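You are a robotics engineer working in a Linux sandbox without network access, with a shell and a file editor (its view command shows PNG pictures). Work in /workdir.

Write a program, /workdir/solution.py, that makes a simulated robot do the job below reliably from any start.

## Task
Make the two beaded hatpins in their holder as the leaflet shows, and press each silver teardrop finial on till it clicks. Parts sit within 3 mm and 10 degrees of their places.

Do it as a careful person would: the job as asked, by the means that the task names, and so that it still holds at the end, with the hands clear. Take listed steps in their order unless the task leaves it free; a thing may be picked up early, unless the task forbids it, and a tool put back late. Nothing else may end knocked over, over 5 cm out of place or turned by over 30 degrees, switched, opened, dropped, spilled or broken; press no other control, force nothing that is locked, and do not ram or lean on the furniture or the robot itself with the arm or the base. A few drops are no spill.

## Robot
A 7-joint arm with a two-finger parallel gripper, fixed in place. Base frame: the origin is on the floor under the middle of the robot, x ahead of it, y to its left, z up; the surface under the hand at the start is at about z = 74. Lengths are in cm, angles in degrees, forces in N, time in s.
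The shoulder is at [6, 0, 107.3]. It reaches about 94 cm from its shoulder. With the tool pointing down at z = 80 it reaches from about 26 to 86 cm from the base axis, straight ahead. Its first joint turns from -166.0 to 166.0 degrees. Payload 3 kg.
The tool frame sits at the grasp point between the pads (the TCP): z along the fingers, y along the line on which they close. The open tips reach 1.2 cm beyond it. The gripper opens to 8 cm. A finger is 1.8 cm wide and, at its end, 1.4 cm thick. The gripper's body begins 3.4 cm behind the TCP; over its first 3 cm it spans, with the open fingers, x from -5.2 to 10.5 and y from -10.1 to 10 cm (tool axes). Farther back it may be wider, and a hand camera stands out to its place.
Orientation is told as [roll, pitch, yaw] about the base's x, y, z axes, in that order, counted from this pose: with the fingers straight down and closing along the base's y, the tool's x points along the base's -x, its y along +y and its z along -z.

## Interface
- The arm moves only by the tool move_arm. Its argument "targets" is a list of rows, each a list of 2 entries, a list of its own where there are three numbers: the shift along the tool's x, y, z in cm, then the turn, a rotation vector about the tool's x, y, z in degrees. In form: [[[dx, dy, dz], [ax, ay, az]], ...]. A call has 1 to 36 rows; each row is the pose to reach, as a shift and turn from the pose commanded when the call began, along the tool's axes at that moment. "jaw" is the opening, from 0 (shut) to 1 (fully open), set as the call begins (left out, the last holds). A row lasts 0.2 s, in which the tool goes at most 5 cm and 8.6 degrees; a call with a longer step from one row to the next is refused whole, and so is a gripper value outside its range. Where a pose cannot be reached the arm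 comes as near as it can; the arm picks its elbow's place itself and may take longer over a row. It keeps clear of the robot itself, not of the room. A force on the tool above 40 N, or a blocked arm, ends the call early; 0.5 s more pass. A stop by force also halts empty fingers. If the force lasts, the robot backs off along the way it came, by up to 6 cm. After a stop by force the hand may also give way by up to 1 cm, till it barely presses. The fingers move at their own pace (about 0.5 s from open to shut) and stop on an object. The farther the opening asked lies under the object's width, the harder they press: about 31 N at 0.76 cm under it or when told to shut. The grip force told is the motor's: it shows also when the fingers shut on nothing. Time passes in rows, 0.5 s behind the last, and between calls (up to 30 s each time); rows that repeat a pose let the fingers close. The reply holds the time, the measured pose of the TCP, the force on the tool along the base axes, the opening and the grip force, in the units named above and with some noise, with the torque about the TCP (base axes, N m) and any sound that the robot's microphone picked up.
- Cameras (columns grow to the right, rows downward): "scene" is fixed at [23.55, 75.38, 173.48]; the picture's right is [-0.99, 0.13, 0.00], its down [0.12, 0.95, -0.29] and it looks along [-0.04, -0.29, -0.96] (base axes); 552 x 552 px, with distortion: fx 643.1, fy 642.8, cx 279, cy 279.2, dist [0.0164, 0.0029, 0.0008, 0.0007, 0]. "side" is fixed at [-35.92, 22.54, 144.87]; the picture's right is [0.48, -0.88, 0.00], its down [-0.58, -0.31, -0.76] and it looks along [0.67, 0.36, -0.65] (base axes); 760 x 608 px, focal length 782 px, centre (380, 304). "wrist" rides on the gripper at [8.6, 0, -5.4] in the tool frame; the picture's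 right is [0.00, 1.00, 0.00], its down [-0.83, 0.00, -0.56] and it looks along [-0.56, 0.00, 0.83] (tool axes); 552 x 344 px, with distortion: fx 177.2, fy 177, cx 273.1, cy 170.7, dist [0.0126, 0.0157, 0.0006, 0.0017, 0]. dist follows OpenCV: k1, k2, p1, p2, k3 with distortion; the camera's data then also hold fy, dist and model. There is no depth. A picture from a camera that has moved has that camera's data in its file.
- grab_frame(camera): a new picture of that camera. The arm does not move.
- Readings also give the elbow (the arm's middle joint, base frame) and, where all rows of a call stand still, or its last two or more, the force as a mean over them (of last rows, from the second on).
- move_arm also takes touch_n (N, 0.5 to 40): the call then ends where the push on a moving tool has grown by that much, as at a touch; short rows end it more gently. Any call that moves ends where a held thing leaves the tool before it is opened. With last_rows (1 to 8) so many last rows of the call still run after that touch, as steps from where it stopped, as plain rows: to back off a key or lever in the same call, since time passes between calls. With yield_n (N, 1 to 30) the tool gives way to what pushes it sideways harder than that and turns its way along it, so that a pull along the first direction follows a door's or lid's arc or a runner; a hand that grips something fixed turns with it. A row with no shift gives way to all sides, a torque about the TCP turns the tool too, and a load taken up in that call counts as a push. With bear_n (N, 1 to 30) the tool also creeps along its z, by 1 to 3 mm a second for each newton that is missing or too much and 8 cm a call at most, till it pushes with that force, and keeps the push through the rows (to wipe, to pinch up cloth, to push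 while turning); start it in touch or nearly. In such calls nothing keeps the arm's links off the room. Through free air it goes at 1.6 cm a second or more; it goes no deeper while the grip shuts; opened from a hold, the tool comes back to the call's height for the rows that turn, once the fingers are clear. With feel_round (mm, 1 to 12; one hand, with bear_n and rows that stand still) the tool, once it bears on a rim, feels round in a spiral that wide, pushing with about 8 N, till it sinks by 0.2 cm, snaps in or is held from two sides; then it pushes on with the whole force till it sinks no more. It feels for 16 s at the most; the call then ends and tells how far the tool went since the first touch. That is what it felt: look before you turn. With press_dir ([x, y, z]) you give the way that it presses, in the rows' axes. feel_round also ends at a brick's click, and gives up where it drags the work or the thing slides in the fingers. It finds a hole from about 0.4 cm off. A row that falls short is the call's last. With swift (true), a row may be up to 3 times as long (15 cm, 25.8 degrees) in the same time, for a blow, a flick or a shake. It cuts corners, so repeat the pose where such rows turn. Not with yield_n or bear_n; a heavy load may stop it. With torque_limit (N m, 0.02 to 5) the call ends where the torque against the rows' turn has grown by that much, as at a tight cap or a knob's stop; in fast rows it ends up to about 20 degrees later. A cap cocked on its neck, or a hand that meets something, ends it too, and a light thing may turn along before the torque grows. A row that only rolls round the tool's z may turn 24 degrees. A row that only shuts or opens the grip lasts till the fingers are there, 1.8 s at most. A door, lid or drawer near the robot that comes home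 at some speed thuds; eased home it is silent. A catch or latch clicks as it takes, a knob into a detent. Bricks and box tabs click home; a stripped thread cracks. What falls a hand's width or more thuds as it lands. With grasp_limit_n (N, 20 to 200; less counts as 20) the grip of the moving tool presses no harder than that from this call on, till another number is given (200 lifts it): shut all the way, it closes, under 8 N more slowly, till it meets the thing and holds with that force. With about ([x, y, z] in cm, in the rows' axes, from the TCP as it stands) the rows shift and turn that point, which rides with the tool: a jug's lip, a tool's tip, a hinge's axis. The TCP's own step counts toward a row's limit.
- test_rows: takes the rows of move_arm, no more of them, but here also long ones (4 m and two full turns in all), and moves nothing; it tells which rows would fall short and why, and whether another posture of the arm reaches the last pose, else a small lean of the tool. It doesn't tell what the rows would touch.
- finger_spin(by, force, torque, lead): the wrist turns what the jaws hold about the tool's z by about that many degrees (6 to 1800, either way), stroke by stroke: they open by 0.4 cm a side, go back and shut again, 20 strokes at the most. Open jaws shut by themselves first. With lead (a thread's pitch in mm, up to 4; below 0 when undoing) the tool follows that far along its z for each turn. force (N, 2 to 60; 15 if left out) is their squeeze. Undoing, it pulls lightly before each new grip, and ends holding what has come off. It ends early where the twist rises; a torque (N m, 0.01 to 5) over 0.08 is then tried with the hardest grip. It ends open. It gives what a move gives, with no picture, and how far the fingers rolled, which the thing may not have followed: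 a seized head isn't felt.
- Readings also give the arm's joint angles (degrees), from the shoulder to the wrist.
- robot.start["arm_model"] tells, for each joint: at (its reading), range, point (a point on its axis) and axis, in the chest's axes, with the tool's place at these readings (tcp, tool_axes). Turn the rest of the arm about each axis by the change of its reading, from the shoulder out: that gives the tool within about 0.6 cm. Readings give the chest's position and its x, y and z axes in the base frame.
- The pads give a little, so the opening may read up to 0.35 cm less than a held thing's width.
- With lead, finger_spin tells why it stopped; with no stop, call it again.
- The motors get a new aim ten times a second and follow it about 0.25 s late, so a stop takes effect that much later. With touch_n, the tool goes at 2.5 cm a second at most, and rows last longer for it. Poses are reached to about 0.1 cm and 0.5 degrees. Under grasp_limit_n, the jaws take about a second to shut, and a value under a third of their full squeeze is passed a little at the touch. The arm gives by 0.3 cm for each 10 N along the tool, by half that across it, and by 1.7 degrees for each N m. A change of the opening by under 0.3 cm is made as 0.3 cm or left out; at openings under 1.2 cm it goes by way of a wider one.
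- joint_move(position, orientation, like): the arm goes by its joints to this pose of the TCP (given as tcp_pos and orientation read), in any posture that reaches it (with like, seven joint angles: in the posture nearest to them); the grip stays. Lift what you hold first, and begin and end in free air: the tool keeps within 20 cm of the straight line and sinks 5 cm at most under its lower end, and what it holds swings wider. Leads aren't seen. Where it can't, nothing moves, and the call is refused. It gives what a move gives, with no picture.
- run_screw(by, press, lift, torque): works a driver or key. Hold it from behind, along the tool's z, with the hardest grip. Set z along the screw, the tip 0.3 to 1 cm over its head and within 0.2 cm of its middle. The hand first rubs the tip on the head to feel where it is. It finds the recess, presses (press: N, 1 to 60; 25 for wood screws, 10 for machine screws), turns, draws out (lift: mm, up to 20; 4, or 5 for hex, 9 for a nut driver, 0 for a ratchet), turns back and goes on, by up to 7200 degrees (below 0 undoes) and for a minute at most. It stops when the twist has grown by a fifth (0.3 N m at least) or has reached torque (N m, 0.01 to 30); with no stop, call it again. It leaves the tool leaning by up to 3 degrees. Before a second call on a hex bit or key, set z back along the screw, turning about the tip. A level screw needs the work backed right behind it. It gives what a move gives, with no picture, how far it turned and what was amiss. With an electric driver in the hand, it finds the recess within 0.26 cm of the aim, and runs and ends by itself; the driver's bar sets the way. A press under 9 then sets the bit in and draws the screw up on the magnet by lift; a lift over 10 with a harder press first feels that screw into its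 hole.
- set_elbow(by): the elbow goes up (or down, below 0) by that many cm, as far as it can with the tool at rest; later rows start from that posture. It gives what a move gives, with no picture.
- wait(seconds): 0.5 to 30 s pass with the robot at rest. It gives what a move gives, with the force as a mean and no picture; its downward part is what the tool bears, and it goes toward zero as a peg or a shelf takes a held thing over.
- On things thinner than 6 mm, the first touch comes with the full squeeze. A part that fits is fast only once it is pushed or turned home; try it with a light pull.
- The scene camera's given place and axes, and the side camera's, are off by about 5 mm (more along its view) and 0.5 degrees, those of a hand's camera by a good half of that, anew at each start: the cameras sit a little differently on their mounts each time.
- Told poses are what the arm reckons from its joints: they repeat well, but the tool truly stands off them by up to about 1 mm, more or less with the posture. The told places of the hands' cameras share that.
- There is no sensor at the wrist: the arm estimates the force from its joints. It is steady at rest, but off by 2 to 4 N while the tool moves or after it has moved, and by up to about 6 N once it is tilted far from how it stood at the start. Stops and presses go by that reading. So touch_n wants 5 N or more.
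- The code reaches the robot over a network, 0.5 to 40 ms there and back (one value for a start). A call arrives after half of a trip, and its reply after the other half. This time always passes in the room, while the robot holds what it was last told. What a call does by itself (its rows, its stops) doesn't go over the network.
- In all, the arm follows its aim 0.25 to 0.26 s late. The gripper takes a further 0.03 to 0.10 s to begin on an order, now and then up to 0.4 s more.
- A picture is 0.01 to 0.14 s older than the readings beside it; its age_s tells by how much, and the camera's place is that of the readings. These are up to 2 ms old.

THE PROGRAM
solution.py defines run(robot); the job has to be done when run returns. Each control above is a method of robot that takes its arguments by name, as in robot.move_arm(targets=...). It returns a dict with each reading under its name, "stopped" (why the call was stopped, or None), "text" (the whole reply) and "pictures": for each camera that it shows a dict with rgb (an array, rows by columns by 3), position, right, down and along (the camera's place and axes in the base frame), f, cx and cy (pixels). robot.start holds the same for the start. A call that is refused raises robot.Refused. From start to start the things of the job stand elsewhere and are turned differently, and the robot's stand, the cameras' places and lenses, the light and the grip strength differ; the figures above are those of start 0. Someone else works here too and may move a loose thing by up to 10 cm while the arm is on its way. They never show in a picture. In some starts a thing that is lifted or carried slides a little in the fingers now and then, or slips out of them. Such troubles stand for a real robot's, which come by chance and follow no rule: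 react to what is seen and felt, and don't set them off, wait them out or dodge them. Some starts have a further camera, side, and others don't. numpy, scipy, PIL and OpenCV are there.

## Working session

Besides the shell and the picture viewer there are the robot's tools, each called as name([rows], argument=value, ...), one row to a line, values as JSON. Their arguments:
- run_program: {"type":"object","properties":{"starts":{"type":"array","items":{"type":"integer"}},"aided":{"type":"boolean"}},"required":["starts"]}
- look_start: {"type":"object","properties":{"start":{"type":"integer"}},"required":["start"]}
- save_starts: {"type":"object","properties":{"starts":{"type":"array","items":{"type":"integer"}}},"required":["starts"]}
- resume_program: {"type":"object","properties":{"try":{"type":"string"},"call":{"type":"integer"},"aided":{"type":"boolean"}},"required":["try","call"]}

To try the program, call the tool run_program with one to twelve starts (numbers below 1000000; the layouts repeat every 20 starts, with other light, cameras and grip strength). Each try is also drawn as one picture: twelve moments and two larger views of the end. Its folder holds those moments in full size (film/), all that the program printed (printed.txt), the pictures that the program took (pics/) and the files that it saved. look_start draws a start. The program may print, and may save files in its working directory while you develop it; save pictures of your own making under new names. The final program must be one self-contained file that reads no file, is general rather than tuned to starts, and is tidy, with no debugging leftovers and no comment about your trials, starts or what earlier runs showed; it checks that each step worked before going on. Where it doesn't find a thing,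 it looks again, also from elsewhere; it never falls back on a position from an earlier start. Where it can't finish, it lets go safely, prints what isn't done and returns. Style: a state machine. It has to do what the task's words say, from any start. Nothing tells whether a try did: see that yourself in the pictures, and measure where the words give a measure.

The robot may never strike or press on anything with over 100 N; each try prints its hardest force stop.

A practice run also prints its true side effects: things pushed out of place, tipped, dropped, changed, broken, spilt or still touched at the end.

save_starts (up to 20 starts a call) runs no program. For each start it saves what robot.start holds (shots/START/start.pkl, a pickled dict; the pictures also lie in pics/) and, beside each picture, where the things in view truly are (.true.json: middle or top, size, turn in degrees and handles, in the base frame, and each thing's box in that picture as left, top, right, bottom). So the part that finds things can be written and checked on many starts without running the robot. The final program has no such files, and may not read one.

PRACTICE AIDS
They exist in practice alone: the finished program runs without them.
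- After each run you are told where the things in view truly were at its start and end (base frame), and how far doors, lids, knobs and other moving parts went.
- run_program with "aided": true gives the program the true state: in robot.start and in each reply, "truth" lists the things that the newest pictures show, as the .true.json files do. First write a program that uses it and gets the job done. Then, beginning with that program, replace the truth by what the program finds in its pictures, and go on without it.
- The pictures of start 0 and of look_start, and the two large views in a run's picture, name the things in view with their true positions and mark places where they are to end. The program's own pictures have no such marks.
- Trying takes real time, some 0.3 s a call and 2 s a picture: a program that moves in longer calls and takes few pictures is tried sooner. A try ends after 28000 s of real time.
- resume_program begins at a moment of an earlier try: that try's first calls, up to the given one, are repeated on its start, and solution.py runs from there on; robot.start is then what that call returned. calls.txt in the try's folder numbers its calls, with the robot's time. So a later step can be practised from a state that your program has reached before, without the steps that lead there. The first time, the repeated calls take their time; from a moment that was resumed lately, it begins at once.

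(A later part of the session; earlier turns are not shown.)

```bash
cd /workdir; cat src/a_head.py src/i_plan.py
```

```text
"""Make two beaded hatpins in their holder and press their finials home.

The wrist camera is calibrated on the holder's sockets and surveys the table.  Each part is then measured by
fitting its outline to several pictures, gripped in a pose that a height map shows to be free, measured again in
the hand and put in its place.  A state machine (class Job) runs the steps and checks each of them.

Lengths are in cm, angles in degrees, forces in N; places are in the robot's base frame.
"""
import copy
import warnings
from contextlib import suppress
from dataclasses import dataclass, replace
from functools import cached_property, lru_cache
from itertools import islice, product

import cv2
import numpy as np
from scipy import ndimage
from scipy.optimize import least_squares
from scipy.spatial.transform import Rotation

UP = np.array([0.0, 0.0, 1.0])
NOMINAL_TABLE = 74.0

# The kit.
HOLDER_BASE = (7.8, 4.1, 1.2)           # half length, half width, height
HOLDER_BLOCK = (6.0, 2.2, 5.6)
SOCKET_OFFSET = 3.6
SOCKET_RADIUS = 0.75
BOARD_HEIGHT = 0.8
BEAD_BOARD = (7.5, 8.5)                 # half sizes
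PIN_BOARD = (6.5, 7.5)
PIN_BLOCK = (5.0, 1.5, 3.6)
PIN_BLOCK_OFFSET = 3.45
PIN_SPACING = 5.6
PEG_HEIGHT, PEG_RADIUS = 1.3, 0.2
PEG_ROWS = (-5.0, 0.0, 5.0), (-6.0, -0.5, 5.0)
LEAFLET_HALF_WIDTH, LEAFLET_LENGTH, LEAFLET_LEAN = 21.3, 30.0, 29.0
WALL_BEHIND_LEAFLET = 17.0
CLUTTER_HEIGHT = 3.0
TALLEST_PART = 12.8
PIN_RADIUS = 0.12
PIN_FOOT, PIN_TIP = -4.28, 7.02         # from the middle of the collar
COLLAR_TOP = 0.37
COLLAR_SEATED = 0.48                    # middle of the collar over the socket
COLLAR_STORED = 5.48                    # middle of the collar over the table, in the pin board
FINIAL_LOOSE = 0.55                     # how far a finial goes onto the tip before it is pressed

# The hand, in the tool's axes.
FINGER_TIP, FINGER_HALF_WIDTH, FINGER_THICKNESS = 1.2, 0.9, 1.4
PALM = -3.4
WIDE_OPEN = 8.0
EMPTY = 0.07                            # the opening of shut fingers that hold nothing
VIEWING_OPENING = 7.0                   # leaves the camera a clear view between the fingers

# The arm.
JOINT_MARGIN = 2.5
MOST_RANGE = 0.93                       # share of a joint's range that a planned pose may use
EASY_STRETCH, FULL_STRETCH = 66.6, 71.3     # from shoulder to wrist
ARM_LIFT = np.array([0, -10, 0, 4, 0, 0, 0.0])      # of the joints, raises the hand in any posture
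LINK_RADIUS = 7.5
TRAVEL_GAP = 1.8
FREE_AIR_TOUCH = 9.0
LIGHT_TOUCH = 6.0
HARDEST_PRESS = 33.0
STAND_STILL = [[[0, 0, 0], [0, 0, 0]]]


class Trouble(Exception):
    """A step did not work; the state machine decides how to go on."""


class NoWay(Trouble):
    """The arm cannot get to a pose."""


# ---------------------------------------------------------------------------------------------- geometry

def unit(v):
    v = np.asarray(v, float)
    return v / np.maximum(np.linalg.norm(v, axis=-1, keepdims=True), 1e-12)


def heading(angle):
    return np.array([np.cos(np.radians(angle)), np.sin(np.radians(angle)), 0.0])


def bearing(v):
    return float(np.degrees(np.arctan2(v[1], v[0])))


def wrapped(angle, period=360):
    return (angle + period / 2) % period - period / 2


def angle_between(a, b):
    return np.degrees(np.arccos(np.clip(unit(a) @ unit(b), -1, 1)))


def turn(axis, angle):
    """The rotation about a coordinate axis (0, 1 or 2)."""
    c, s = np.cos(np.radians(angle)), np.sin(np.radians(angle))
    i, j = (axis + 1) % 3, (axis + 2) % 3
    matrix = np.eye(3)
    matrix[i, i], matrix[i, j], matrix[j, i], matrix[j, j] = c, -s, s, c
    return matrix


FINGERS_DOWN = np.diag([-1.0, 1.0, -1.0])


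def attitude(yaw, tilt=0.0, roll=0.0):
    """The tool's axes.  The camera looks along `yaw`; a positive tilt raises it, leaning the hand away from it."""
    return turn(2, yaw) @ FINGERS_DOWN @ turn(1, tilt) @ turn(0, roll)


def tilt_of(up):
    """The tilt at which a direction in the tool's axes points upward."""
    return np.degrees(np.arctan2(up[..., 0], -up[..., 2]))


def cross_axes(axis):
    """Two unit vectors at right angles to an axis and to each other."""
    first = unit(np.cross(axis, np.where(np.abs(axis[..., 2:]) < 0.9, UP, [0.0, 1.0, 0.0])))
    return first, np.cross(axis, first)


def lattice(*ranges):
    return np.stack(np.meshgrid(*ranges, indexing="ij"), -1).reshape(-1, len(ranges))


def span(half, step):
    count = int(round(half / step))
    return np.arange(-count, count + 1) * step


@dataclass
class Frame:
    """A place on the table with a direction."""
    origin: np.ndarray
    yaw: float

    def at(self, along, across, up=0.0):
        return self.origin + np.stack(np.broadcast_arrays(along, across, up), -1) @ turn(2, self.yaw).T

    def local(self, points):
        return (points - self.origin) @ turn(2, self.yaw)

    def covers(self, points, half, margin=0.0):
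        return np.all(np.abs(self.local(points)[..., :2]) < np.add(half[:2], margin), -1)


@dataclass
class Pose:
    """A place and the axes of the tool, with the joint angles for it once they are planned."""
    position: np.ndarray
    axes: np.ndarray
    joints: np.ndarray = None

    def world(self, points):
        return self.position + points @ self.axes.T

    def local(self, points):
        return (points - self.position) @ self.axes

    def orientation(self):
        """Roll, pitch and yaw; with the fingers level, any of the triples that mean the same."""
        with warnings.catch_warnings():
            warnings.simplefilter("ignore")
            return Rotation.from_matrix(self.axes @ FINGERS_DOWN).as_euler("xyz", degrees=True).tolist()

    def shifted(self, shift):
        return Pose(self.position + shift, self.axes, self.joints)

    def raised(self, height):
        return self.shifted(UP * height)


def stacked(poses):
    return np.array([pose.position for pose in poses]), np.array([pose.axes for pose in poses])



# ---------------------------------------------------------------------------------------------- plans

TIP_CLEARANCE = 0.1                     # of the fingertips over what the part lies on
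BODY_GAP = 0.5
HAND_REACH = 16.0                       # things farther from a part are not in the hand's way
BOARD_SLIDE = 3.5
STATION_SHIFT = 4.0                     # to either side, for the two pictures before a part is put in


@dataclass
class Margins:
    """How much room a grasp has to leave, and which grasps are considered."""
    body: float                         # round the gripper's body
    finger: float                       # round the fingers
    rooms: tuple                        # between a finger and the part on the way down, each with its cost
    tilts: range
    asides: tuple = (0.0,)              # of the part from the hand's middle; the shutting fingers push it there


ROOMY = Margins(BODY_GAP, 0.15, ((0.55, 0.0), (0.28, 1.5)), range(-25, 51, 5))
TIGHT = Margins(0.25, 0.04, ((0.45, 0.0), (0.2, 1.5)), range(-30, 66, 5), (0.0, -1.3, 1.3, -2.6, 2.6))


@dataclass
class Grasp:
    pose: Pose
    opening: float                      # on the way down
    width: float                        # once the fingers have shut
    held: Fit                           # the part, in the tool's axes


def finger_drop(held_centre, tilt):
    """How far the fingertips reach below a point given in the tool's axes."""
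    sine, cosine = np.sin(np.radians(tilt)), np.cos(np.radians(tilt))
    return (FINGER_TIP - held_centre[..., 2]) * cosine + FINGER_HALF_WIDTH * np.abs(sine) + held_centre[..., 0] * sine


def entry_depth(stack, kind, held):
    """How far a part can be led into the socket or onto the pin; None if that is too little."""
    if kind is HATPIN:
        return -PIN_FOOT - COLLAR_SEATED
    overhang = max(finger_drop(held.centre, tilt_of(held.axis)) + kind.shape.bottom, 0)
    room = PIN_TIP - stack.filled() - overhang
    depth, least = (min(room, FINIAL_LOOSE), FINIAL_LOOSE - 0.03) if kind is FINIAL else (min(room - 0.25, 2.6), 1.2)
    return depth if depth >= least else None


def entry_pose(stack, kind, held, axes):
    """The pose in which the lower end of the held part just meets the socket or the pin's tip."""
    mouth = held.centre + kind.shape.bottom * held.axis
    return Pose((stack.socket if kind is HATPIN else stack.at(PIN_TIP)) - axes @ mouth, axes)


def stations(entry, kind):
    """Two poses over the entry and to its sides, from which the camera sees both the part and its place."""
    raised = entry.raised(3.6 if kind is FINIAL else 2.2)
    return [raised.shifted(side * STATION_SHIFT * entry.axes[:, 1]) for side in (-1, 1)]


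class Planner:
    """Chooses how to grip a part, how to put it in, and where to put it down."""

    def __init__(self, arm, holder):
        self.arm, self.space, self.holder = arm, arm.space, holder

    def azimuth(self, place):
        return bearing(place - self.arm.kinematics.shoulder)

    @staticmethod
    def closings(kind, fit, direct):
        """Ways to close on a part: (yaw, height on its axis, whether from end to end, cost)."""
        shape, along = kind.shape, bearing(fit.axis)
        if angle_between(fit.axis, UP) < 14:
            return [(yaw, shape.handles[0], False, 0.0) for yaw in np.arange(0, 360, 10 if direct else 7.5)]
        ways = []
        for yaw in np.arange(0, 360, 7.5):
            skew = abs(wrapped(yaw, 180))
            if skew < 10 or (skew < 50 and not direct and kind is not HATPIN):
                ways += [(along + yaw, handle, False, 0.12 * skew)
                         for handle in (shape.handles if direct else shape.makeshifts)]
            elif not direct and kind is not HATPIN:
                ways.append((along + yaw, (shape.top + shape.bottom) / 2, True, 2.5 + 0.15 * (90 - skew)))
        return ways

    def grasp_options(self, kind, fit, direct, margins):
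        """Grasps that keep the fingertips over what the part lies on, each with a cost."""
        shape = kind.shape
        height = shape.lift(fit.axis) - TIP_CLEARANCE
        for (yaw, handle, endwise, cost), tilt, aside in product(self.closings(kind, fit, direct), margins.tilts,
                                                                 margins.asides):
            axes, point = attitude(yaw, tilt), fit.centre + handle * fit.axis
            rough = Pose(point - axes @ [0, aside, 0.9], axes)
            if self.arm.kinematics.stretch(rough.position, axes) > FULL_STRETCH + 0.8 \
                    or self.space.gap(rough.world(HAND_BODY[::7]), far=0).min() < -0.8:
                continue
            axis = fit.axis @ axes
            extents = shape.radii * np.hypot(axis[0], axis[2]) + np.abs((shape.heights - handle) * axis[1])
            extent = extents[np.abs(shape.heights - handle) < 1.6].max() + abs(aside)
            axis = unit(axis * ([0, 1, 0] if endwise else [1, 0, 1]))
            width = shape.top - shape.bottom if endwise else kind.width
            cost += 0.004 * abs(wrapped(yaw - self.azimuth(point))) + 0.03 * abs(tilt - 5) + 0.8 * abs(aside)
            for across, back, (room, cramped) in product((0, -0.28, 0.28, -0.55, 0.55), (0, 0.25, 0.5), margins.rooms):
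                spare = height + handle * fit.axis[2] - finger_drop(np.array([across, 0, FINGER_TIP]), tilt)
                depth = max(FINGER_TIP - spare / np.cos(np.radians(tilt)), 0.3) + back
                margin = min(FINGER_TIP - depth, FINGER_HALF_WIDTH - abs(across))
                if margin > 0.1 and 2 * (extent + room) < WIDE_OPEN:
                    held = Fit(np.array([across, 0, depth]) - handle * axis, axis)
                    yield (Grasp(Pose(point - axes @ [across, aside, depth], axes), 2 * (extent + room), width, held),
                           cost + cramped + 0.45 / margin + abs(across))

    def finger_risk(self, grasp, part, least_gap):
        """A cost for the fingers coming near to other things as they shut."""
        widths = np.linspace(grasp.opening, grasp.width, 2 + int((grasp.opening - grasp.width) / 2.8))
        points = grasp.pose.world(np.vstack([finger_points(round(width, 1)) for width in widths]))
        if self.space.gap(points, [part], 0.5).min() < min(least_gap, TIP_CLEARANCE / 2):
            return np.inf
        aside = self.space.gap(points + 0.5 * UP, [part], 0.55).min()
        return np.inf if aside < least_gap else 6 * (0.55 - aside)

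    def grasp(self, part, stack=None, margins=ROOMY):
        """The best grasp from which the part can go straight to the stack or, without a stack, be put down."""
        kind, options, placeable = part.kind, [], {}
        for grasp, cost in self.grasp_options(kind, part.fit, stack is not None, margins):
            if stack:
                if kind.shape.two_sided and tilt_of(grasp.held.axis) > 50:
                    grasp.held.axis = -grasp.held.axis
                tilt = tilt_of(grasp.held.axis)
                if not -85 < tilt < 95 or entry_depth(stack, kind, grasp.held) is None:
                    continue
                cost += 0.03 * max(-tilt - 50, 0) + 3.0 * (tilt > 50)
            options.append((grasp, cost))

        def risk(i, pose):
            grasp = options[i][0]
            cost = self.finger_risk(grasp, part, margins.finger)
            if cost < np.inf:
                cost += self.arm.risk(pose.world(HAND_BODY), margins.body, [part])
            if cost < np.inf and stack:
                key = round(tilt_of(grasp.held.axis) / 5), round(np.linalg.norm(grasp.held.centre) / 2)
                if key not in placeable:
                    placeable[key] = self.entry(stack, kind, grasp.held) is not None
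                cost += 0 if placeable[key] else np.inf
            return cost

        chosen = options and self.arm.choose(*stacked([grasp.pose for grasp, _ in options]),
                                             np.array([cost for _, cost in options]), risk)
        return replace(options[chosen[0]][0], pose=chosen[1]) if chosen else None

    def any_grasp(self, part):
        """A grasp with which the part can be moved, with little room if need be."""
        return self.grasp(part) or self.grasp(part, margins=TIGHT)

    def hemmed_in_later(self, part, stacks):
        """Whether the finished hatpins would leave too little room to take a part."""
        things = self.space.things
        self.space.things = {name: thing for name, thing in things.items() if isinstance(name, str)}
        self.space.things.update({stack.name: replace(stack.column(FINIAL), radius=1.9, tip_radius=1.9) for stack in stacks})
        try:
            return self.grasp(part) is None
        finally:
            self.space.things = things

    def entry(self, stack, kind, held):
        """The best pose from which to lead a held part into its place."""
        depth = entry_depth(stack, kind, held)
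        if depth is None:
            return None
        swings = span(180, 10)[1:]
        entries = [entry_pose(stack, kind, held, attitude(self.holder.yaw + 90 + swing, tilt_of(held.axis)))
                   for swing in swings]
        hand = np.vstack([HAND_BODY, finger_points(kind.width + 1)])
        loaded = np.vstack([hand, held.centre + kind.shape.surface(held.axis[None], 8)[0]])

        def risk(i, pose):
            cost = self.arm.risk(pose.raised(-depth).world(hand), BODY_GAP + 0.3, [stack.name])
            first, last = stations(pose, kind)
            for share in np.linspace(0, 1, 5) if cost < np.inf else ():
                cost += self.arm.risk(first.shifted(share * (last.position - first.position)).world(loaded), 1.0) / 5
            return cost

        costs = 0.008 * np.abs(swings) + 2.5 * np.sin(np.radians(swings)) ** 8
        chosen = self.arm.choose(*stacked(entries), costs, risk)
        return chosen and chosen[1]

    def resting_pose(self, kind, held, tilt):
        """A pose that puts a held part on a free piece of the table, with its bore turned to the robot."""
        spots = self.holder.at(*lattice(span(22, 2), np.arange(-17, -8, 1.5)).T)
        room = self.space.gap(spots, ["floor"], 8.0)
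        poses, costs = [], []
        for spot, free in sorted(zip(spots, room), key=lambda pair: -pair[1])[:40]:
            for swing in span(180, 15)[1:]:
                axes = attitude(self.azimuth(spot) + swing, tilt)
                axis = axes @ held.axis
                askew = wrapped(bearing(axis) - self.azimuth(spot) - 20, 180 if kind.shape.two_sided else 360)
                poses.append(Pose(spot + kind.shape.lift(axis) * UP - axes @ held.centre, axes))
                costs.append(0.025 * abs(askew) * np.hypot(*axis[:2]) + 0.002 * abs(swing) - 0.7 * min(free, 6)
                             + 0.1 * self.holder.local(spot)[1] + 0.04 * np.linalg.norm((spot - self.arm.pose.position)[:2]))
        points = self.arm.hand_points(self.arm.opening + 1.2)

        def risk(i, pose):
            return self.arm.risk(pose.world(points), 1.0, ["floor"]) + self.arm.risk(pose.world(HAND_BODY), BODY_GAP)

        chosen = self.arm.choose(*stacked(poses), np.array(costs), risk)
        return chosen and chosen[1]

    def board_slide(self, part):
        """A grasp on the pin block and a shift that takes the pin board away from a part; None if there are none."""
        block, board = self.space.things["pin block"], self.space.things["pin board"].frame
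        if block.aside(part.fit.centre) > HAND_REACH:
            return None
        corners = board.at(*lattice([-PIN_BOARD[0], PIN_BOARD[0]], span(PIN_BOARD[1], 0.5)).T)
        away = board.yaw - 90 * np.sign(block.frame.local(part.fit.centre)[1])
        shifts = [shift for shift in (BOARD_SLIDE * heading(away + swing) for swing in (0, 25, -25))
                  if min(self.space.things[name].gap(corners + shift).min() for name in ("holder base", "leaflet")) > 0.3]
        if not shifts:
            return None
        options = lattice([0, 180], [0, -15, 15], [0, -2.5, 2.5])
        poses = [Pose(block.frame.at(along, 0, PIN_BLOCK[2] - 0.3), attitude(board.yaw + yaw, tilt))
                 for yaw, tilt, along in options]
        opening = 2 * PIN_BLOCK[1] + 1.6

        def risk(i, pose):
            points = pose.world(self.arm.hand_points(opening))
            return self.arm.risk(np.vstack([points, points + shifts[0]]), BODY_GAP, ["pin block"])

        chosen = self.arm.choose(*stacked(poses), np.abs(options) @ [0, 0.03, 0.3], risk)
        return chosen and (Grasp(chosen[1], opening, 2 * PIN_BLOCK[1], None), shifts[0])

    def pose_over(self, stack, height, yaws):
        """A pose with the fingers straight down, so high over the finial's middle; early `yaws` are preferred."""
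        place = stack.socket + (COLLAR_SEATED + stack.seat(FINIAL) + height) * UP
        poses = [Pose(place, attitude(self.holder.yaw + 90 + yaw)) for yaw in yaws]
        chosen = self.arm.choose(*stacked(poses), 0.1 * np.arange(len(yaws)),
                                 lambda i, pose: self.arm.risk(pose.world(HAND_BODY), TRAVEL_GAP, [stack.name]))
        if chosen is None:
            raise Trouble(f"the finial of the {stack.name} is out of reach")
        return chosen[1]
```

```bash
cd /workdir; cat src/y_job.py
```

```text
# ---------------------------------------------------------------------------------------------- the job

TROUBLES_PER_STEP = 12
HOVER = 3.0                             # over a part before the fingers go down


class Job:
    """The state machine.  Each state is a method that returns the next one, or raises Trouble.

        find_holder -> calibrate -> survey -> clear -> choose_part -> pick_up -> aim -> put_in -> verify (-> press)
        -> next_step -> choose_part ... -> final_check -> finish

    A part that cannot go straight to its place is moved first (pick_up -> put_down).  After a trouble, recover
    frees the hand and the table is surveyed again; after too many, give_up lets go and tells what is left.
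    """

    def __init__(self, robot):
        self.robot = robot
        self.space = Workspace()
        self.arm = Arm(robot, self.space)
        self.scout = Scout(self.arm)
        self.planner = None
        self.stacks, self.steps = [], []
        self.part = self.grasp = self.held = self.entry = None
        self.direct = False                 # the grasp lets the part go straight to its place
        self.offered = False                # the part has been carried toward its place, so it may have ended there
        self.board_slid = False
        self.cleared = []                   # places of parts that need no clearing away
        self.troubles = self.surveys = self.put_downs = self.offers = self.clicks = 0

    def run(self):
        state = self.find_holder
        while state:
            try:
                state = state()
            except Trouble as trouble:
                print(f"Trouble: {trouble}.")
                self.troubles += 1
                state = self.recover if self.troubles < TROUBLES_PER_STEP else self.give_up

    @property
    def stack(self):
        return self.steps[0][0]

    @property
    def kind(self):
        return self.steps[0][1]

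    @property
    def clicked(self):
        return self.arm.clicks > self.clicks

    # Getting to know the table.

    def find_holder(self):
        self.scout.find_holder(self.robot.start["pictures"])
        return self.calibrate

    def calibrate(self):
        self.scout.touch_holder()
        self.scout.calibrate()
        self.planner = Planner(self.arm, self.scout.holder)
        self.stacks = [Stack(side, socket) for side, socket in zip(("left", "right"), self.scout.sockets)]
        self.steps = [step for kinds in LEAFLET for step in zip(self.stacks, kinds)]
        return self.survey

    def survey(self):
        self.surveys += 1
        self.scout.survey(self.surveys - 1, self.kind is HATPIN)
        return self.clear

    def clear(self):
        """While a pin is still to be set, move away any part that the hatpins would hem in."""
        for guess in self.scout.parts if self.kind is HATPIN else []:
            place = guess.fit.centre
            if guess.kind in (HATPIN, SPARE) or guess.rating < LEAST_PART \
                    or min(np.linalg.norm(place - stack.socket) for stack in self.stacks) > HAND_REACH \
                    or any(np.linalg.norm(place - other) < 1.0 for other in self.cleared):
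                continue
            if guess.ratings.get(FINIAL, -1) < guess.rating - 0.1 and not self.planner.hemmed_in_later(guess, self.stacks):
                self.cleared.append(place)
                continue
            self.part, self.direct = self.scout.inspect(guess, guess.kind), False
            if self.part and self.part.kind is not SPARE and self.planner.hemmed_in_later(self.part, self.stacks):
                self.grasp = self.planner.any_grasp(self.part)
                if self.grasp:
                    return self.pick_up
            self.cleared.append(place)
            return self.survey if self.part is None and guess.rating > 2 * LEAST_PART else self.clear
        return self.choose_part

    # One part.

    def choose_part(self):
        """Look closely at the next part and plan how to grip it."""
        kind = self.kind
        self.part = self.scout.find(kind)
        self.grasp = self.planner.grasp(self.part, self.stack)
        self.direct = self.grasp is not None
        if not self.direct and not self.part.slot:
            self.grasp = self.planner.any_grasp(self.part)
        if self.grasp is None and kind is not HATPIN and not self.board_slid:
            return self.make_room
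        if self.grasp is None:
            self.scout.verdicts.append((kind, self.part.fit.centre, -0.15))
            raise Trouble(f"the fingers cannot get at the {kind.name}")
        return self.pick_up

    def make_room(self):
        """Slide the emptied pin board a little away from a part that it hems in.  This is done once at most."""
        arm, plan = self.arm, self.planner.board_slide(self.part)
        if plan is None:
            raise Trouble(f"the fingers cannot get at the {self.kind.name}")
        grasp, shift = plan
        arm.travel(grasp.pose, grasp.opening)
        arm.shut(grasp.width)
        self.board_slid = abs(arm.opening - grasp.width) < 0.5
        if self.board_slid:
            arm.move(grasp.pose.shifted(shift), step=0.3, touch_n=2 * LIGHT_TOUCH)
        arm.set_jaw(grasp.opening)
        self.space.floor = self.space.things["pin block"].top
        arm.withdraw()
        if not self.board_slid:
            raise Trouble("the fingers did not close on the pin block")
        return self.survey

    def pick_up(self):
        arm, grasp, part = self.arm, self.grasp, self.part
        arm.travel(grasp.pose.raised(HOVER), grasp.opening)
        if not part.slot:
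            grasp.pose = grasp.pose.shifted(part.shift_in(arm.look()))
        arm.settle(grasp.pose.raised(HOVER))
        arm.lower(grasp.pose.raised(1.2))
        if not arm.land(grasp.pose, slack=0.2):
            raise Trouble(f"the fingers met something beside the {part.kind.name}")
        arm.shut(grasp.width)
        least, most = (grasp.width - 0.3, grasp.width + 0.3) if self.direct else (0.0, min(grasp.opening - 0.2, grasp.width + 1.1))
        if not max(least, EMPTY) < arm.opening < most:
            arm.set_jaw(grasp.opening)
            raise Trouble(f"the fingers did not close on the {part.kind.name}")
        self.scout.forget(part)
        self.hold(Fit(arm.pose.local(grasp.pose.world(grasp.held.centre)) * [1, 0, 1], grasp.held.axis))
        self.offers = 0
        return self.aim if self.direct else self.put_down

    def hold(self, held):
        self.held = held
        self.arm.load = held.centre + self.part.kind.shape.surface(held.axis[None], 8)[0]

    def aim(self):
        """Carry the part over its place and measure both."""
        arm, stack, kind = self.arm, self.stack, self.kind
        entry = self.planner.entry(stack, kind, self.held)
        if entry is None:
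            raise Trouble(f"the {kind.name} cannot be brought to the {stack.name} as it is held")
        self.offered, self.clicks = True, arm.clicks
        first, last = stations(entry, kind)
        arm.travel(first)
        views = [arm.look()]
        arm.settle(last, 0.3)
        views.append(arm.look())
        if kind is HATPIN:
            stack.locate(views)
        else:
            stack.measure(views)
        self.measured = fit_held(kind.shape, views, self.held, self.grasp.pose.axes[2])
        if self.measured.score < 0.0:
            raise Trouble(f"the {kind.name} is not to be seen between the fingers")
        if np.linalg.norm(self.measured.centre - self.held.centre) > 0.2:
            self.hold(self.measured)
            if entry_depth(stack, kind, self.held) is None:
                raise Trouble(f"the {kind.name} has slid in the fingers")
        self.entry = entry_pose(stack, kind, self.held, entry.axes)
        return self.put_in

    def put_in(self):
        """Lead the part into the socket or onto the pin, and let go only if it went in."""
        arm, kind, entry = self.arm, self.kind, self.entry
        depth = entry_depth(self.stack, kind, self.held)
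        above = entry.raised(arm.pose.position[2] - entry.position[2])
        arm.settle(above, 0.2)
        arm.settle(entry.raised(0.9), 0.04)
        beyond = 0.0 if kind.shape.two_sided else 0.25
        if not arm.feel(entry.raised(-depth - beyond), slack=depth / 2 + beyond):
            arm.settle(above, 0.3)
            self.offers += 1
            if self.offers < 3:
                return self.aim
            raise Trouble(f"the {kind.name} does not go into its place")
        arm.set_jaw(max(kind.width + 0.9, 1.4))
        return self.verify

    def verify(self):
        """See whether the part is in its place."""
        stack, kind = self.stack, self.kind
        self.space.things[stack.name] = stack.column(kind)
        self.arm.withdraw()
        arrived = self.scout.sees_on(stack, kind)
        if not arrived:
            self.offered = False
            if kind is HATPIN:
                del self.space.things[stack.name]
            raise Trouble(f"the {kind.name} is not in its place on the {stack.name}")
        if self.part.slot:
            self.scout.slots.remove(self.part.slot)
        return self.press if kind is FINIAL else self.next_step

    def press(self):
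        """Press the finial down with the shut fingertips until it clicks."""
        arm = self.arm
        if self.clicked:
            return self.next_step
        pose = self.planner.pose_over(self.stack, TEARDROP.top + FINGER_TIP + 1.0, sorted(span(90, 15), key=abs))
        arm.travel(pose.raised(2.0), 0.0)
        arm.settle(pose)
        unloaded = arm.force[2]
        arm.feel(pose.raised(-1.6), slack=1.2)
        for _ in range(20):
            sunk = pose.position[2] - arm.pose.position[2]
            if self.clicked or arm.force[2] - unloaded > HARDEST_PRESS or sunk > 1.7:
                break
            arm.move(pose.raised(-sunk - 0.16), step=0.06)
        arm.settle(pose, 0.3)
        arm.withdraw()
        return self.next_step if self.clicked else self.straighten

    def straighten(self):
        """A finial that has gone on askew does not click: squeeze it upright, from two directions in turn."""
        arm, opening = self.arm, FINIAL.width + 1.6
        for yaws in (0, 15, -15), (90, -90, 75, -75):
            pose = self.planner.pose_over(self.stack, 0.85, yaws)
            arm.travel(pose.raised(HOVER), opening)
            arm.settle(pose.raised(HOVER))
            arm.lower(pose)
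            arm.shut(FINIAL.width)
            arm.set_jaw(opening)
            arm.withdraw()
            if self.clicked:
                return self.next_step
        raise Trouble(f"the finial of the {self.stack.name} did not click")

    def next_step(self):
        stack, kind = self.steps.pop(0)
        stack.kinds.append(kind)
        self.offered = False
        self.troubles = self.put_downs = 0
        self.cleared.clear()
        return self.clear if self.steps else self.final_check

    def put_down(self):
        """Put the held part on a free piece of the table, or a pin back into its board, to take it anew."""
        arm, part, held, kind = self.arm, self.part, self.held, self.part.kind
        if part.slot:
            pose = self.grasp.pose.shifted(self.grasp.pose.axes @ (self.grasp.held.centre - held.centre))
        else:
            pose = self.planner.resting_pose(kind, held, min(tilt_of(self.grasp.pose.axes[2]), 40))
        if pose is None:
            raise Trouble(f"there is no room to put the {kind.name} down")
        arm.travel(pose.raised(HOVER))
        arm.land(pose.raised(-0.05), slack=1.5, step=0.15)
        place = arm.pose.world(held.centre)
        self.scout.note(Part({kind: 1.0}, Fit(place, arm.pose.axes @ held.axis), part.slot))
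        self.cleared.append(place)
        self.offered = False
        arm.set_jaw(arm.opening + 1.0)
        arm.withdraw()
        self.put_downs += kind is self.kind
        if self.put_downs > 3:
            raise Trouble(f"the {kind.name} had to be put down again")
        return self.clear

    # Troubles and the end.

    def recover(self):
        if self.arm.holding:
            return self.put_down
        if self.offered:
            return self.verify
        self.arm.withdraw()
        if not self.stacks:
            return self.find_holder
        return self.survey if self.steps else self.final_check

    def final_check(self):
        """See that both hatpins still stand with their finials on, which keep the beads from leaving."""
        for stack in self.stacks:
            if not self.scout.sees_on(stack, FINIAL):
                raise Trouble(f"the finial of the {stack.name} is no longer to be seen")
        return self.finish

    def finish(self):
        self.arm.withdraw()
        print("Both hatpins are made, and both finials have clicked.")

    def give_up(self):
        """Let go of what is held where it rests on something, leave the hand clear and tell what is left."""
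        arm = self.arm
        with suppress(Trouble):
            if arm.holding:
                self.put_down()
        with suppress(Trouble):
            if arm.holding:
                arm.land(arm.pose.raised(self.space.table - arm.pose.position[2]), slack=np.inf)
                arm.set_jaw(arm.opening + 1.0)
            arm.withdraw()
        left = [f"{kind.name} of the {stack.name}" for stack, kind in self.steps]
        print("Not done:", ", ".join(left) or ("the last look at the hatpins" if self.stacks else "all of the job"))


def run(robot):
    Job(robot).run()
```

```bash
cd /workdir; cat src/d_space.py src/e_arm.py
```

```text
# ---------------------------------------------------------------------------------------------- free space

def corner_gap(aside, above):
    return np.where((aside > 0) & (above > 0), np.hypot(aside, above), np.maximum(aside, above))


@dataclass
class Column:
    """An upright box with rounded corners; `top` is a height in the base frame."""
    frame: Frame
    half: tuple
    top: float
    radius: float = 0.0

    def aside(self, points):
        beyond = np.abs(self.frame.local(points)[..., :2]) - self.half[:2]
        return np.linalg.norm(np.maximum(beyond, 0), axis=-1) + np.minimum(beyond.max(-1), 0) - self.radius

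    def gap(self, points):
        return corner_gap(self.aside(points), points[..., 2] - self.top)

    def blocks(self, eye, points):
        """Which points it hides from an eye."""
        start, ends = self.frame.local(eye), self.frame.local(points)
        high = np.append(np.add(self.half[:2], self.radius), self.top - self.frame.origin[2])
        low = np.append(-high[:2], -1e3)
        first, second = ((side - start) / (ends - start + 1e-9) for side in (low, high))
        enter, leave = np.minimum(first, second).max(-1), np.maximum(first, second).min(-1)
        return (enter < leave) & (leave > 0) & ((1 - enter) * np.linalg.norm(ends - start, axis=-1) > 0.4)


@dataclass
class Spire(Column):
    """A round column that narrows to `tip_radius` above its `shoulder`."""
    shoulder: float = 0.0
    tip_radius: float = 0.0

    def gap(self, points):
        aside = self.aside(points)
        return np.minimum(corner_gap(aside, points[..., 2] - self.shoulder),
                          corner_gap(aside + self.radius - self.tip_radius, points[..., 2] - self.top))


@dataclass
class Leaflet:
    """The leaflet, leaning back from its bottom edge, and the wall behind it."""
    frame: Frame
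    half_width: float
    top: float = np.inf

    def gap(self, points):
        along, across, up = np.moveaxis(self.frame.local(points), -1, 0)
        sine, cosine = np.sin(np.radians(LEAFLET_LEAN)), np.cos(np.radians(LEAFLET_LEAN))
        face = np.maximum(up * sine - across * cosine, up - LEAFLET_LENGTH * cosine)
        return np.minimum(corner_gap(np.abs(along) - self.half_width, face), WALL_BEHIND_LEAFLET - across)


@dataclass
class Pegs:
    """The pegs of the bead board."""
    frame: Frame
    top: float

    def gap(self, points):
        local = self.frame.local(points)
        aside = np.hypot(*(np.abs(local[..., k:k + 1] - row).min(-1) for k, row in enumerate(PEG_ROWS)))
        return corner_gap(aside - PEG_RADIUS, points[..., 2] - self.top)


class Clutter:
    """Cells of a chart that hold something other than the kit."""

    def __init__(self, chart, mask, top):
        self.chart, self.top = chart, top
        self.distance = (ndimage.distance_transform_edt(~mask) * chart.cell).astype(np.float32)

    def aside(self, points):
        return View.read(self.distance, self.chart.pixels(points)) - self.chart.cell / 2

    def gap(self, points):
        return corner_gap(self.aside(points), points[..., 2] - self.top)


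class Workspace:
    """What stands on the table: fixtures under their names, loose parts under themselves.

    Nothing overhangs, so the way straight up from a free pose is free as well.
    """

    def __init__(self):
        self.table = NOMINAL_TABLE
        self.floor = NOMINAL_TABLE + TALLEST_PART
        self.things = {}

    def gap(self, points, ignore=(), far=3.0):
        """How far each point is from the nearest thing, up to `far`."""
        flat = points.reshape(-1, 3)
        gap = np.full(len(flat), float(far)) if "floor" in ignore else np.minimum(flat[:, 2] - self.floor, far)
        lowest, middle = flat[:, 2].min(), flat.mean(0)
        reach = np.hypot(*(flat - middle)[:, :2].T).max() + far
        for name, thing in self.things.items():
            if name in ignore or lowest >= thing.top + far or (isinstance(thing, Column) and thing.aside(middle) > reach):
                continue
            low = flat[:, 2] < thing.top + far
            gap[low] = np.minimum(gap[low], thing.gap(flat[low]))
        return gap.reshape(points.shape[:-1])

    def fixtures(self):
        return [thing for name, thing in self.things.items() if isinstance(name, str) and isinstance(thing, Column)]

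    def loose(self):
        return [name for name in self.things if not isinstance(name, str)]

    def blocks(self, eye, points):
        """Which points the holder, the pin block or a hatpin hides from an eye; a hatpin does not hide itself."""
        hidden = np.zeros(points.shape[:-1], bool)
        for thing in self.fixtures():
            if thing.top > self.table + 1:
                hidden |= thing.blocks(eye, points) & (not thing.radius or thing.aside(points) > 0.4)
        return hidden

    def in_sight(self, eyes, target):
        """From which eyes the way to a place is open."""
        blocked = [thing.blocks(eyes, target) for thing in self.fixtures() if thing.aside(target) > 0]
        return ~np.any(blocked + [np.zeros(len(eyes), bool)], 0)

    def support(self, points):
        """The height of what a part near each point would lie on."""
        height = np.full(points.shape[:-1], self.table)
        for thing in self.fixtures():
            under = (thing.aside(points) < 0) & (thing.top < points[..., 2] + 1.2)
            height = np.where(under, np.maximum(height, thing.top), height)
        return height


def box_points(x, y, z, step):
    """Points on the faces of a box that spans the three given ranges."""
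    points = lattice(*(np.linspace(low, high, int(np.ceil(abs(high - low) / step)) + 1) for low, high in (x, y, z)))
    return points[np.any((points == points.min(0)) | (points == points.max(0)), 1)]


def finger_boxes(opening):
    """The two fingertips, then the two thicker roots."""
    inner = opening / 2
    tips = [((-FINGER_HALF_WIDTH, FINGER_HALF_WIDTH), (side * inner, side * (inner + FINGER_THICKNESS)),
             (-0.8, FINGER_TIP)) for side in (-1, 1)]
    return tips + [((-1.1, 1.1), (side * inner, side * (inner + 2.8)), (PALM, -0.8)) for side in (-1, 1)]


@lru_cache(maxsize=None)
def finger_points(opening):
    return np.vstack([box_points(*box, step=0.5 if box[2][1] > 0 else 0.9) for box in finger_boxes(opening)])


HAND_BODY = np.vstack([
    box_points((-2.2, 2.2), (-10.2, 10.2), (-9.0, PALM), 1.15),
    box_points((-2.6, 2.6), (-10.2, 10.2), (-15.5, -9.0), 2.2),
    box_points((-5.2, -2.2), (-2.0, 2.0), (-9.0, -5.0), 1.0),
    box_points((7.4, 10.6), (-1.4, 1.4), (-8.2, -4.5), 1.1),
    box_points((3.0, 6.6), (-1.0, 1.0), (-10.2, -6.6), 1.2),
    [radius * heading(angle) + depth * UP for angle in range(0, 360, 15)
     for radius, depth in ((3.3, -9.5), (4.5, -9.5), (4.5, -11), (4.5, -12.5), (4.5, -14), (4.8, -16))]])


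# ---------------------------------------------------------------------------------------------- the arm

class Kinematics:
    """The chain of joints, from the model that the robot gives at the start."""

    def __init__(self, start):
        model, chest = start["arm_model"], np.array(start["chest axes"], float)
        self.rest = np.array(model["at"], float)
        self.low, self.high = np.array(model["range"], float).T + [[JOINT_MARGIN], [-JOINT_MARGIN]]
        self.points = np.array(model["point"]) @ chest + start["chest position"]
        self.hinges = unit(np.array(model["axis"]) @ chest)
        self.skews = np.cross(np.eye(3), self.hinges[:, None])
        self.tool = Pose(np.array(model["tcp"]) @ chest + start["chest position"],
                         Rotation.from_matrix((np.array(model["tool_axes"]) @ chest).T).as_matrix())
        self.shoulder = self.points[0]
        wrist = self.tool.local(self.points[5])
        self.wrist_depth, self.wrist_offset = -wrist[2], np.hypot(*wrist[:2])

    def forward(self, joints):
        """The tool's pose, and a point and the direction of each joint's axis."""
        angles = np.radians(joints - self.rest)[:, None, None]
        turns = np.eye(3) + np.sin(angles) * self.skews + (1 - np.cos(angles)) * self.skews @ self.skews
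        rotation, shift = np.eye(3), np.zeros(3)
        points, hinges = np.empty((2, 7, 3))
        for i, point in enumerate(self.points):
            points[i], hinges[i] = rotation @ point + shift, rotation @ self.hinges[i]
            rotation = rotation @ turns[i]
            shift = points[i] - rotation @ point
        return Pose(rotation @ self.tool.position + shift, rotation @ self.tool.axes, joints), points, hinges

    def links(self, joints):
        """Centres of balls that cover the forearm and the wrist."""
        pose, points, _ = self.forward(joints)
        return np.vstack([np.linspace(points[3], points[5], 6), pose.world(-self.wrist_depth * UP)])

    def stretch(self, positions, axes):
        """The least distance from shoulder to wrist with which poses can be reached."""
        shoulder = np.einsum("...i,...ij->...j", self.shoulder - positions, axes)
        return np.hypot(np.hypot(shoulder[..., 0], shoulder[..., 1]) - self.wrist_offset,
                        shoulder[..., 2] + self.wrist_depth)

    def solve(self, pose, joints):
        """Joint angles for a pose, found from a first guess and kept off the limits; None if there are none."""
        for step in range(45):
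            now, points, hinges = self.forward(joints)
            error = np.append((pose.position - now.position) / 30,
                              Rotation.from_matrix(pose.axes @ now.axes.T).as_rotvec())
            if step > 14 and np.abs(error).max() < 1e-3:
                return joints
            jacobian = np.hstack([np.cross(hinges, now.position - points) / 30, hinges]).T
            inverse = jacobian.T @ np.linalg.inv(jacobian @ jacobian.T + 2e-3 * np.eye(6))
            used = self.range_used(joints)
            wish = -0.3 * used ** 7 - 0.3 * used * (np.arange(7) == 2)
            change = inverse @ error + (wish - inverse @ jacobian @ wish) * (step < 25)
            joints = np.clip(joints + np.degrees(change) / max(1, np.abs(change).max() / 0.4), self.low, self.high)
        return None

    def range_used(self, joints):
        return (2 * joints - self.low - self.high) / (self.high - self.low)

    def postures(self, pose, headroom=0.0):
        """Elbow-up postures for a pose, with the wrist well bent, from which the tool can rise by `headroom`."""
        swing = bearing(pose.world(-self.wrist_depth * UP) - self.shoulder)
        for twist in (0, 100, -100):
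            guess = np.array([swing, 20, 0, 115, twist, 50, 0.0])
            near = self.forward(guess)[0].axes.T @ pose.axes
            roll = np.degrees(np.arctan2(near[1, 0] - near[0, 1], near[0, 0] + near[1, 1]))
            middle = (self.low[6] + self.high[6]) / 2
            guess[6] = np.clip(middle + wrapped(roll - middle), self.low[6], self.high[6])
            joints = self.solve(pose, guess)
            if joints is not None and abs(joints[2]) < 60 and joints[5] > 12:
                raised = self.solve(pose.raised(headroom), joints) if headroom > 0 else joints
                if raised is not None and np.abs(self.range_used(np.array([joints, raised]))).max() < MOST_RANGE:
                    yield joints


class Arm:
    """Planned and guarded motions of the robot, and its wrist camera."""

    def __init__(self, robot, space):
        self.robot, self.space = robot, space
        self.reading = robot.start
        self.kinematics = Kinematics(robot.start)
        told = View(robot.start["pictures"]["wrist"])
        self.lever = (told.eye - self.pose.position) @ told.axes
        self.camera = self.pose.local(told.eye)
        self.mount = np.zeros(6)
        self.load = np.zeros((0, 3))        # points of the held part, in the tool's axes
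        self.clicks = 0

    @property
    def pose(self):
        axes = Rotation.from_euler("xyz", self.reading["orientation"], degrees=True).as_matrix() @ FINGERS_DOWN
        return Pose(np.array(self.reading["tcp_pos"], float), axes, np.array(self.reading["joint angles"], float))

    @property
    def opening(self):
        return self.reading["opening"]

    @property
    def holding(self):
        return len(self.load) > 0

    @property
    def force(self):
        return np.array(self.reading.get("mean force", self.reading["ft_force"]), float)

    def look(self):
        """A wrist picture, placed by the tool's readings and with the hand masked out."""
        picture = self.listen(self.robot.grab_frame(camera="wrist"))["pictures"]["wrist"]
        place = self.pose.position + View(picture).axes @ self.lever
        view = View(dict(picture, position=place), self.mount)
        view.tool, view.space = self.pose, self.space
        for box in finger_boxes(self.opening) + [((-2.2, 2.2), (-10.2, 10.2), (-5.0, PALM))]:
            pixels = view.project(view.tool.world(box_points(*box, step=1.5)))
            cv2.fillConvexPoly(view.hidden, cv2.convexHull(np.round(pixels).astype(np.int32)), 1.0)
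        return view

    # Single calls.

    def listen(self, reply):
        self.clicks += any(sound in str(reply.get("heard")) for sound in ("snap", "click"))
        return reply

    def call(self, control, **arguments):
        """Returns whether the call was stopped.  Raises if a held part has left the fingers."""
        try:
            self.reading = self.listen(control(**arguments))
        except self.robot.Refused as refusal:
            raise NoWay(f"the robot refused a move ({refusal})") from refusal
        if self.holding and (self.opening < EMPTY or "left the tool" in str(self.reading["stopped"])):
            self.let_go_of_load()
            raise Trouble("the part slipped out of the fingers")
        return bool(self.reading["stopped"])

    def let_go_of_load(self):
        self.load = np.zeros((0, 3))

    def move(self, goal, step=2.5, **options):
        """One straight move, with `step` cm to a row."""
        shift = self.pose.local(goal.position)
        twist = Rotation.from_matrix(self.pose.axes.T @ goal.axes).as_rotvec(degrees=True)
        count = int(np.clip(np.ceil(max(np.linalg.norm(shift) / step, np.linalg.norm(twist) / 6)), 1, 34))
        rows = [[(shift * k / count).tolist(), (twist * k / count).tolist()] for k in range(1, count + 1)]
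        return self.call(self.robot.move_arm, targets=rows + rows[-1:] * 2, **options)

    def set_jaw(self, opening):
        self.let_go_of_load()
        self.call(self.robot.move_arm, targets=STAND_STILL * 3, jaw=min(opening / WIDE_OPEN, 1.0))

    def shut(self, width):
        """Shut the fingers on a part of about this width, little by little while they are far from it."""
        for opening in np.arange(self.opening - 0.6, width + 0.8, -0.6):
            self.set_jaw(opening)
        for _ in range(3):
            if not self.call(self.robot.move_arm, targets=STAND_STILL * 5, jaw=0.0):
                return

    # Motions.

    def settle(self, goal, tolerance=0.07):
        """Move through free air, again while the tool falls short."""
        for _ in range(4):
            pose = self.pose
            if np.linalg.norm(goal.position - pose.position) + 4 * np.linalg.norm(goal.axes - pose.axes) \
                    < tolerance + 0.03:
                return
            self.move(goal)
        if np.linalg.norm(goal.position - self.pose.position) > tolerance + 0.5:
            raise Trouble("the arm does not reach its pose")

    def lower(self, goal):
        """Go down through air that should be free, ready to stop at a touch."""
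        for _ in range(2):
            if not self.move(goal, step=1.5, touch_n=FREE_AIR_TOUCH):
                return
            self.settle(self.pose.raised(1.0), 0.3)
        raise Trouble("the hand met something on its way down")

    def feel(self, goal, slack, step=0.12):
        """Go down slowly until a touch; returns whether the tool came within `slack` of the goal's height."""
        for _ in range(2):
            self.move(goal, step=step, touch_n=LIGHT_TOUCH)
            if self.pose.position[2] < goal.position[2] + slack:
                return True
        return False

    def land(self, goal, slack, step=0.2):
        """Like `feel`, but ends out of touch, so that the fingers do not scrape as they open or shut."""
        unloaded = self.force[2]
        arrived = self.feel(goal, slack, step)
        if self.reading["stopped"] or self.force[2] > unloaded + 2.5:
            self.move(self.pose.raised(0.08))
        return arrived

    def hand_points(self, opening):
        return np.vstack([HAND_BODY, finger_points(opening), self.load])

    def links_free(self, joints):
        return self.space.gap(self.kinematics.links(joints), far=LINK_RADIUS + 1).min() > LINK_RADIUS

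    def way_free(self, first, last):
        """Whether the arm can go straight by its joints from one posture to another."""
        points = self.hand_points(self.opening)
        count = 2 + int(np.abs(last - first) @ [0.6, 0.6, 0.4, 0.4, 0.2, 0.2, 0.12])
        way = np.linspace(first, last, count)
        for joints in way[np.argsort(-np.abs(np.arange(count) - count / 2), kind="stable")]:
            pose = self.kinematics.forward(joints)[0]
            if self.space.gap(pose.world(points)).min() < TRAVEL_GAP or not self.links_free(joints):
                return False
        return True

    def swing(self, joints, goal, splits=2):
        """Go straight by the joints from a posture to a planned pose, in legs along which the tool strays little."""
        start, middle = (self.kinematics.forward(angles)[0] for angles in (joints, (joints + goal.joints) / 2))
        stray = middle.position - (start.position + goal.position) / 2
        if np.linalg.norm(stray) < 6 and stray[2] > -1.5 and np.all(np.abs(goal.joints - joints) < [70] * 6 + [150]):
            try:
                if self.call(self.robot.joint_move, position=goal.position.tolist(), orientation=goal.orientation(),
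                             like=goal.joints.tolist()):
                    raise Trouble("the arm was stopped on its way")
                return
            except NoWay:
                if not splits:
                    raise
                splits -= 1
        self.swing(joints, middle, splits)
        self.swing(middle.joints, goal, splits)

    def rungs(self, pose):
        """Free poses straight over a pose, from the lowest up, as far as the arm can follow."""
        points, joints, rungs = self.hand_points(self.opening), pose.joints, []
        for rise in np.arange(0, max(self.space.table + 42 - pose.position[2], 1), 1.5):
            rung = pose.raised(rise)
            if self.space.gap(rung.world(points)).min() >= TRAVEL_GAP:
                joints = rung.joints = self.kinematics.solve(rung, joints) if rise else joints
                if joints is None:
                    break
                rungs.append(rung)
        return rungs

    def route(self, start, goal):
        """The lowest free way from over one pose to over another, as poses between which the joints go straight."""
        ladders = self.rungs(start), self.rungs(goal)
        if all(ladders):
            heights = np.arange(min(start.position[2], goal.position[2]), self.space.table + 43, 1.5)
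            levels = {tuple(min(np.searchsorted([rung.position[2] for rung in ladder], height - 0.1), len(ladder) - 1)
                            for ladder in ladders) for height in heights}
            routes = [[ladder[level] for ladder, level in zip(ladders, pair)] for pair in sorted(levels)]
            first, last = routes[-1]
            for count in (1, 2, 3, 4):
                lifted = (self.kinematics.forward(pose.joints + count * ARM_LIFT)[0] for pose in (first, last))
                routes.append([first, *lifted, last])
            for route in routes:
                if all(self.way_free(here.joints, there.joints) for here, there in zip(route, route[1:])):
                    return route
        raise NoWay("there is no free way for the arm")

    def travel(self, goal, opening=None):
        """Straight up, across at the lowest free height, and straight down to a planned pose."""
        if opening is not None:
            self.set_jaw(opening)
        route = self.route(self.pose, goal)
        self.settle(route[0], 0.4)
        for here, there in zip(route, route[1:]):
            self.swing(here.joints, there)
        if route[-1].position[2] > goal.position[2] + 0.1:
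            self.lower(goal)

    def withdraw(self):
        """Go straight up until the hand is clear, and open it wide."""
        pose, points = self.pose, self.hand_points(VIEWING_OPENING)
        height = next((rise for rise in np.arange(0, 30, 0.5)
                       if self.space.gap(pose.raised(rise).world(points)).min() > TRAVEL_GAP), 30)
        if height:
            self.settle(pose.raised(height), 0.4)
        if abs(self.opening - VIEWING_OPENING) > 0.5:
            self.set_jaw(VIEWING_OPENING)

    # Planning.

    def risk(self, points, least_gap, ignore=()):
        """A cost for coming near to things; infinite if nearer than `least_gap`."""
        gap = self.space.gap(points, ignore).min()
        return np.inf if gap < least_gap else 1.5 * max(0.0, least_gap + 1.0 - gap)

    def choose(self, positions, axes, costs, risk):
        """The index and the planned pose of the cheapest candidate within reach; `risk(i, pose)` adds to its cost."""
        stretch = self.kinematics.stretch(positions, axes)
        strain = 0.4 * np.maximum(stretch - EASY_STRETCH, 0) + 6 * np.maximum(stretch - (FULL_STRETCH - 0.7), 0)
        costs = np.where(stretch < FULL_STRETCH, costs + strain, np.inf)
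        best, lowest, postures = None, np.inf, {}
        for i in np.argsort(costs):
            if costs[i] >= lowest:
                break
            pose = Pose(positions[i], axes[i])
            key = (np.round(pose.position / 2).tobytes(), pose.axes.tobytes())
            cost = np.inf if postures.get(key, True) is None else costs[i] + risk(i, pose)
            if cost >= lowest:
                continue
            if key not in postures:
                headroom = self.space.table + TALLEST_PART + TRAVEL_GAP + 1.5 - pose.world(HAND_BODY)[:, 2].min()
                postures[key] = next(filter(self.links_free, self.kinematics.postures(pose, headroom)), None)
            pose.joints = postures[key]
            if pose.joints is not None:
                cost += 1.5 * np.abs(self.kinematics.range_used(pose.joints)).max() ** 8
                if cost < lowest:
                    best, lowest = (i, pose), cost
        return best

    def look_at(self, target, yaw, slant, distance, tilt=0.0, leeway=20):
        """Take a picture of a place from about the given direction and distance, or from as near as is free."""
        if self.opening < VIEWING_OPENING - 0.5:
            self.withdraw()
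        options = lattice(span(leeway, 10), [0, -15, 15], [0, 15, 30, -12, -24], [0, 2, 4, 7, 10, 14])
        axes = np.array([attitude(yaw + a, tilt + t) for a, _, t, _ in options])
        slants = np.radians(slant + options[:, 1:2])
        backwards = -np.array([heading(yaw + a) for a in options[:, 0]])
        eyes = target + (distance + options[:, 3:]) * (np.sin(slants) * backwards + np.cos(slants) * UP)
        costs = np.abs(options) @ [0.03, 0.05, 0.03, 0.35] + 0.05 * np.maximum(-tilt - options[:, 2], 0)
        costs[~self.space.in_sight(eyes, target - 0.3 * UP)] = np.inf
        costs[slant + options[:, 1] + tilt + options[:, 2] > 55] = np.inf
        points = self.hand_points(self.opening)
        chosen = self.choose(eyes - axes @ self.camera, axes, costs,
                             lambda i, pose: self.risk(pose.world(points), TRAVEL_GAP))
        return chosen and self.look_from(chosen[1])

    def look_from(self, pose):
        """A picture from a planned pose; None if the arm cannot get there."""
        try:
            self.travel(pose)
        except NoWay:
            return None
        return self.look()
```

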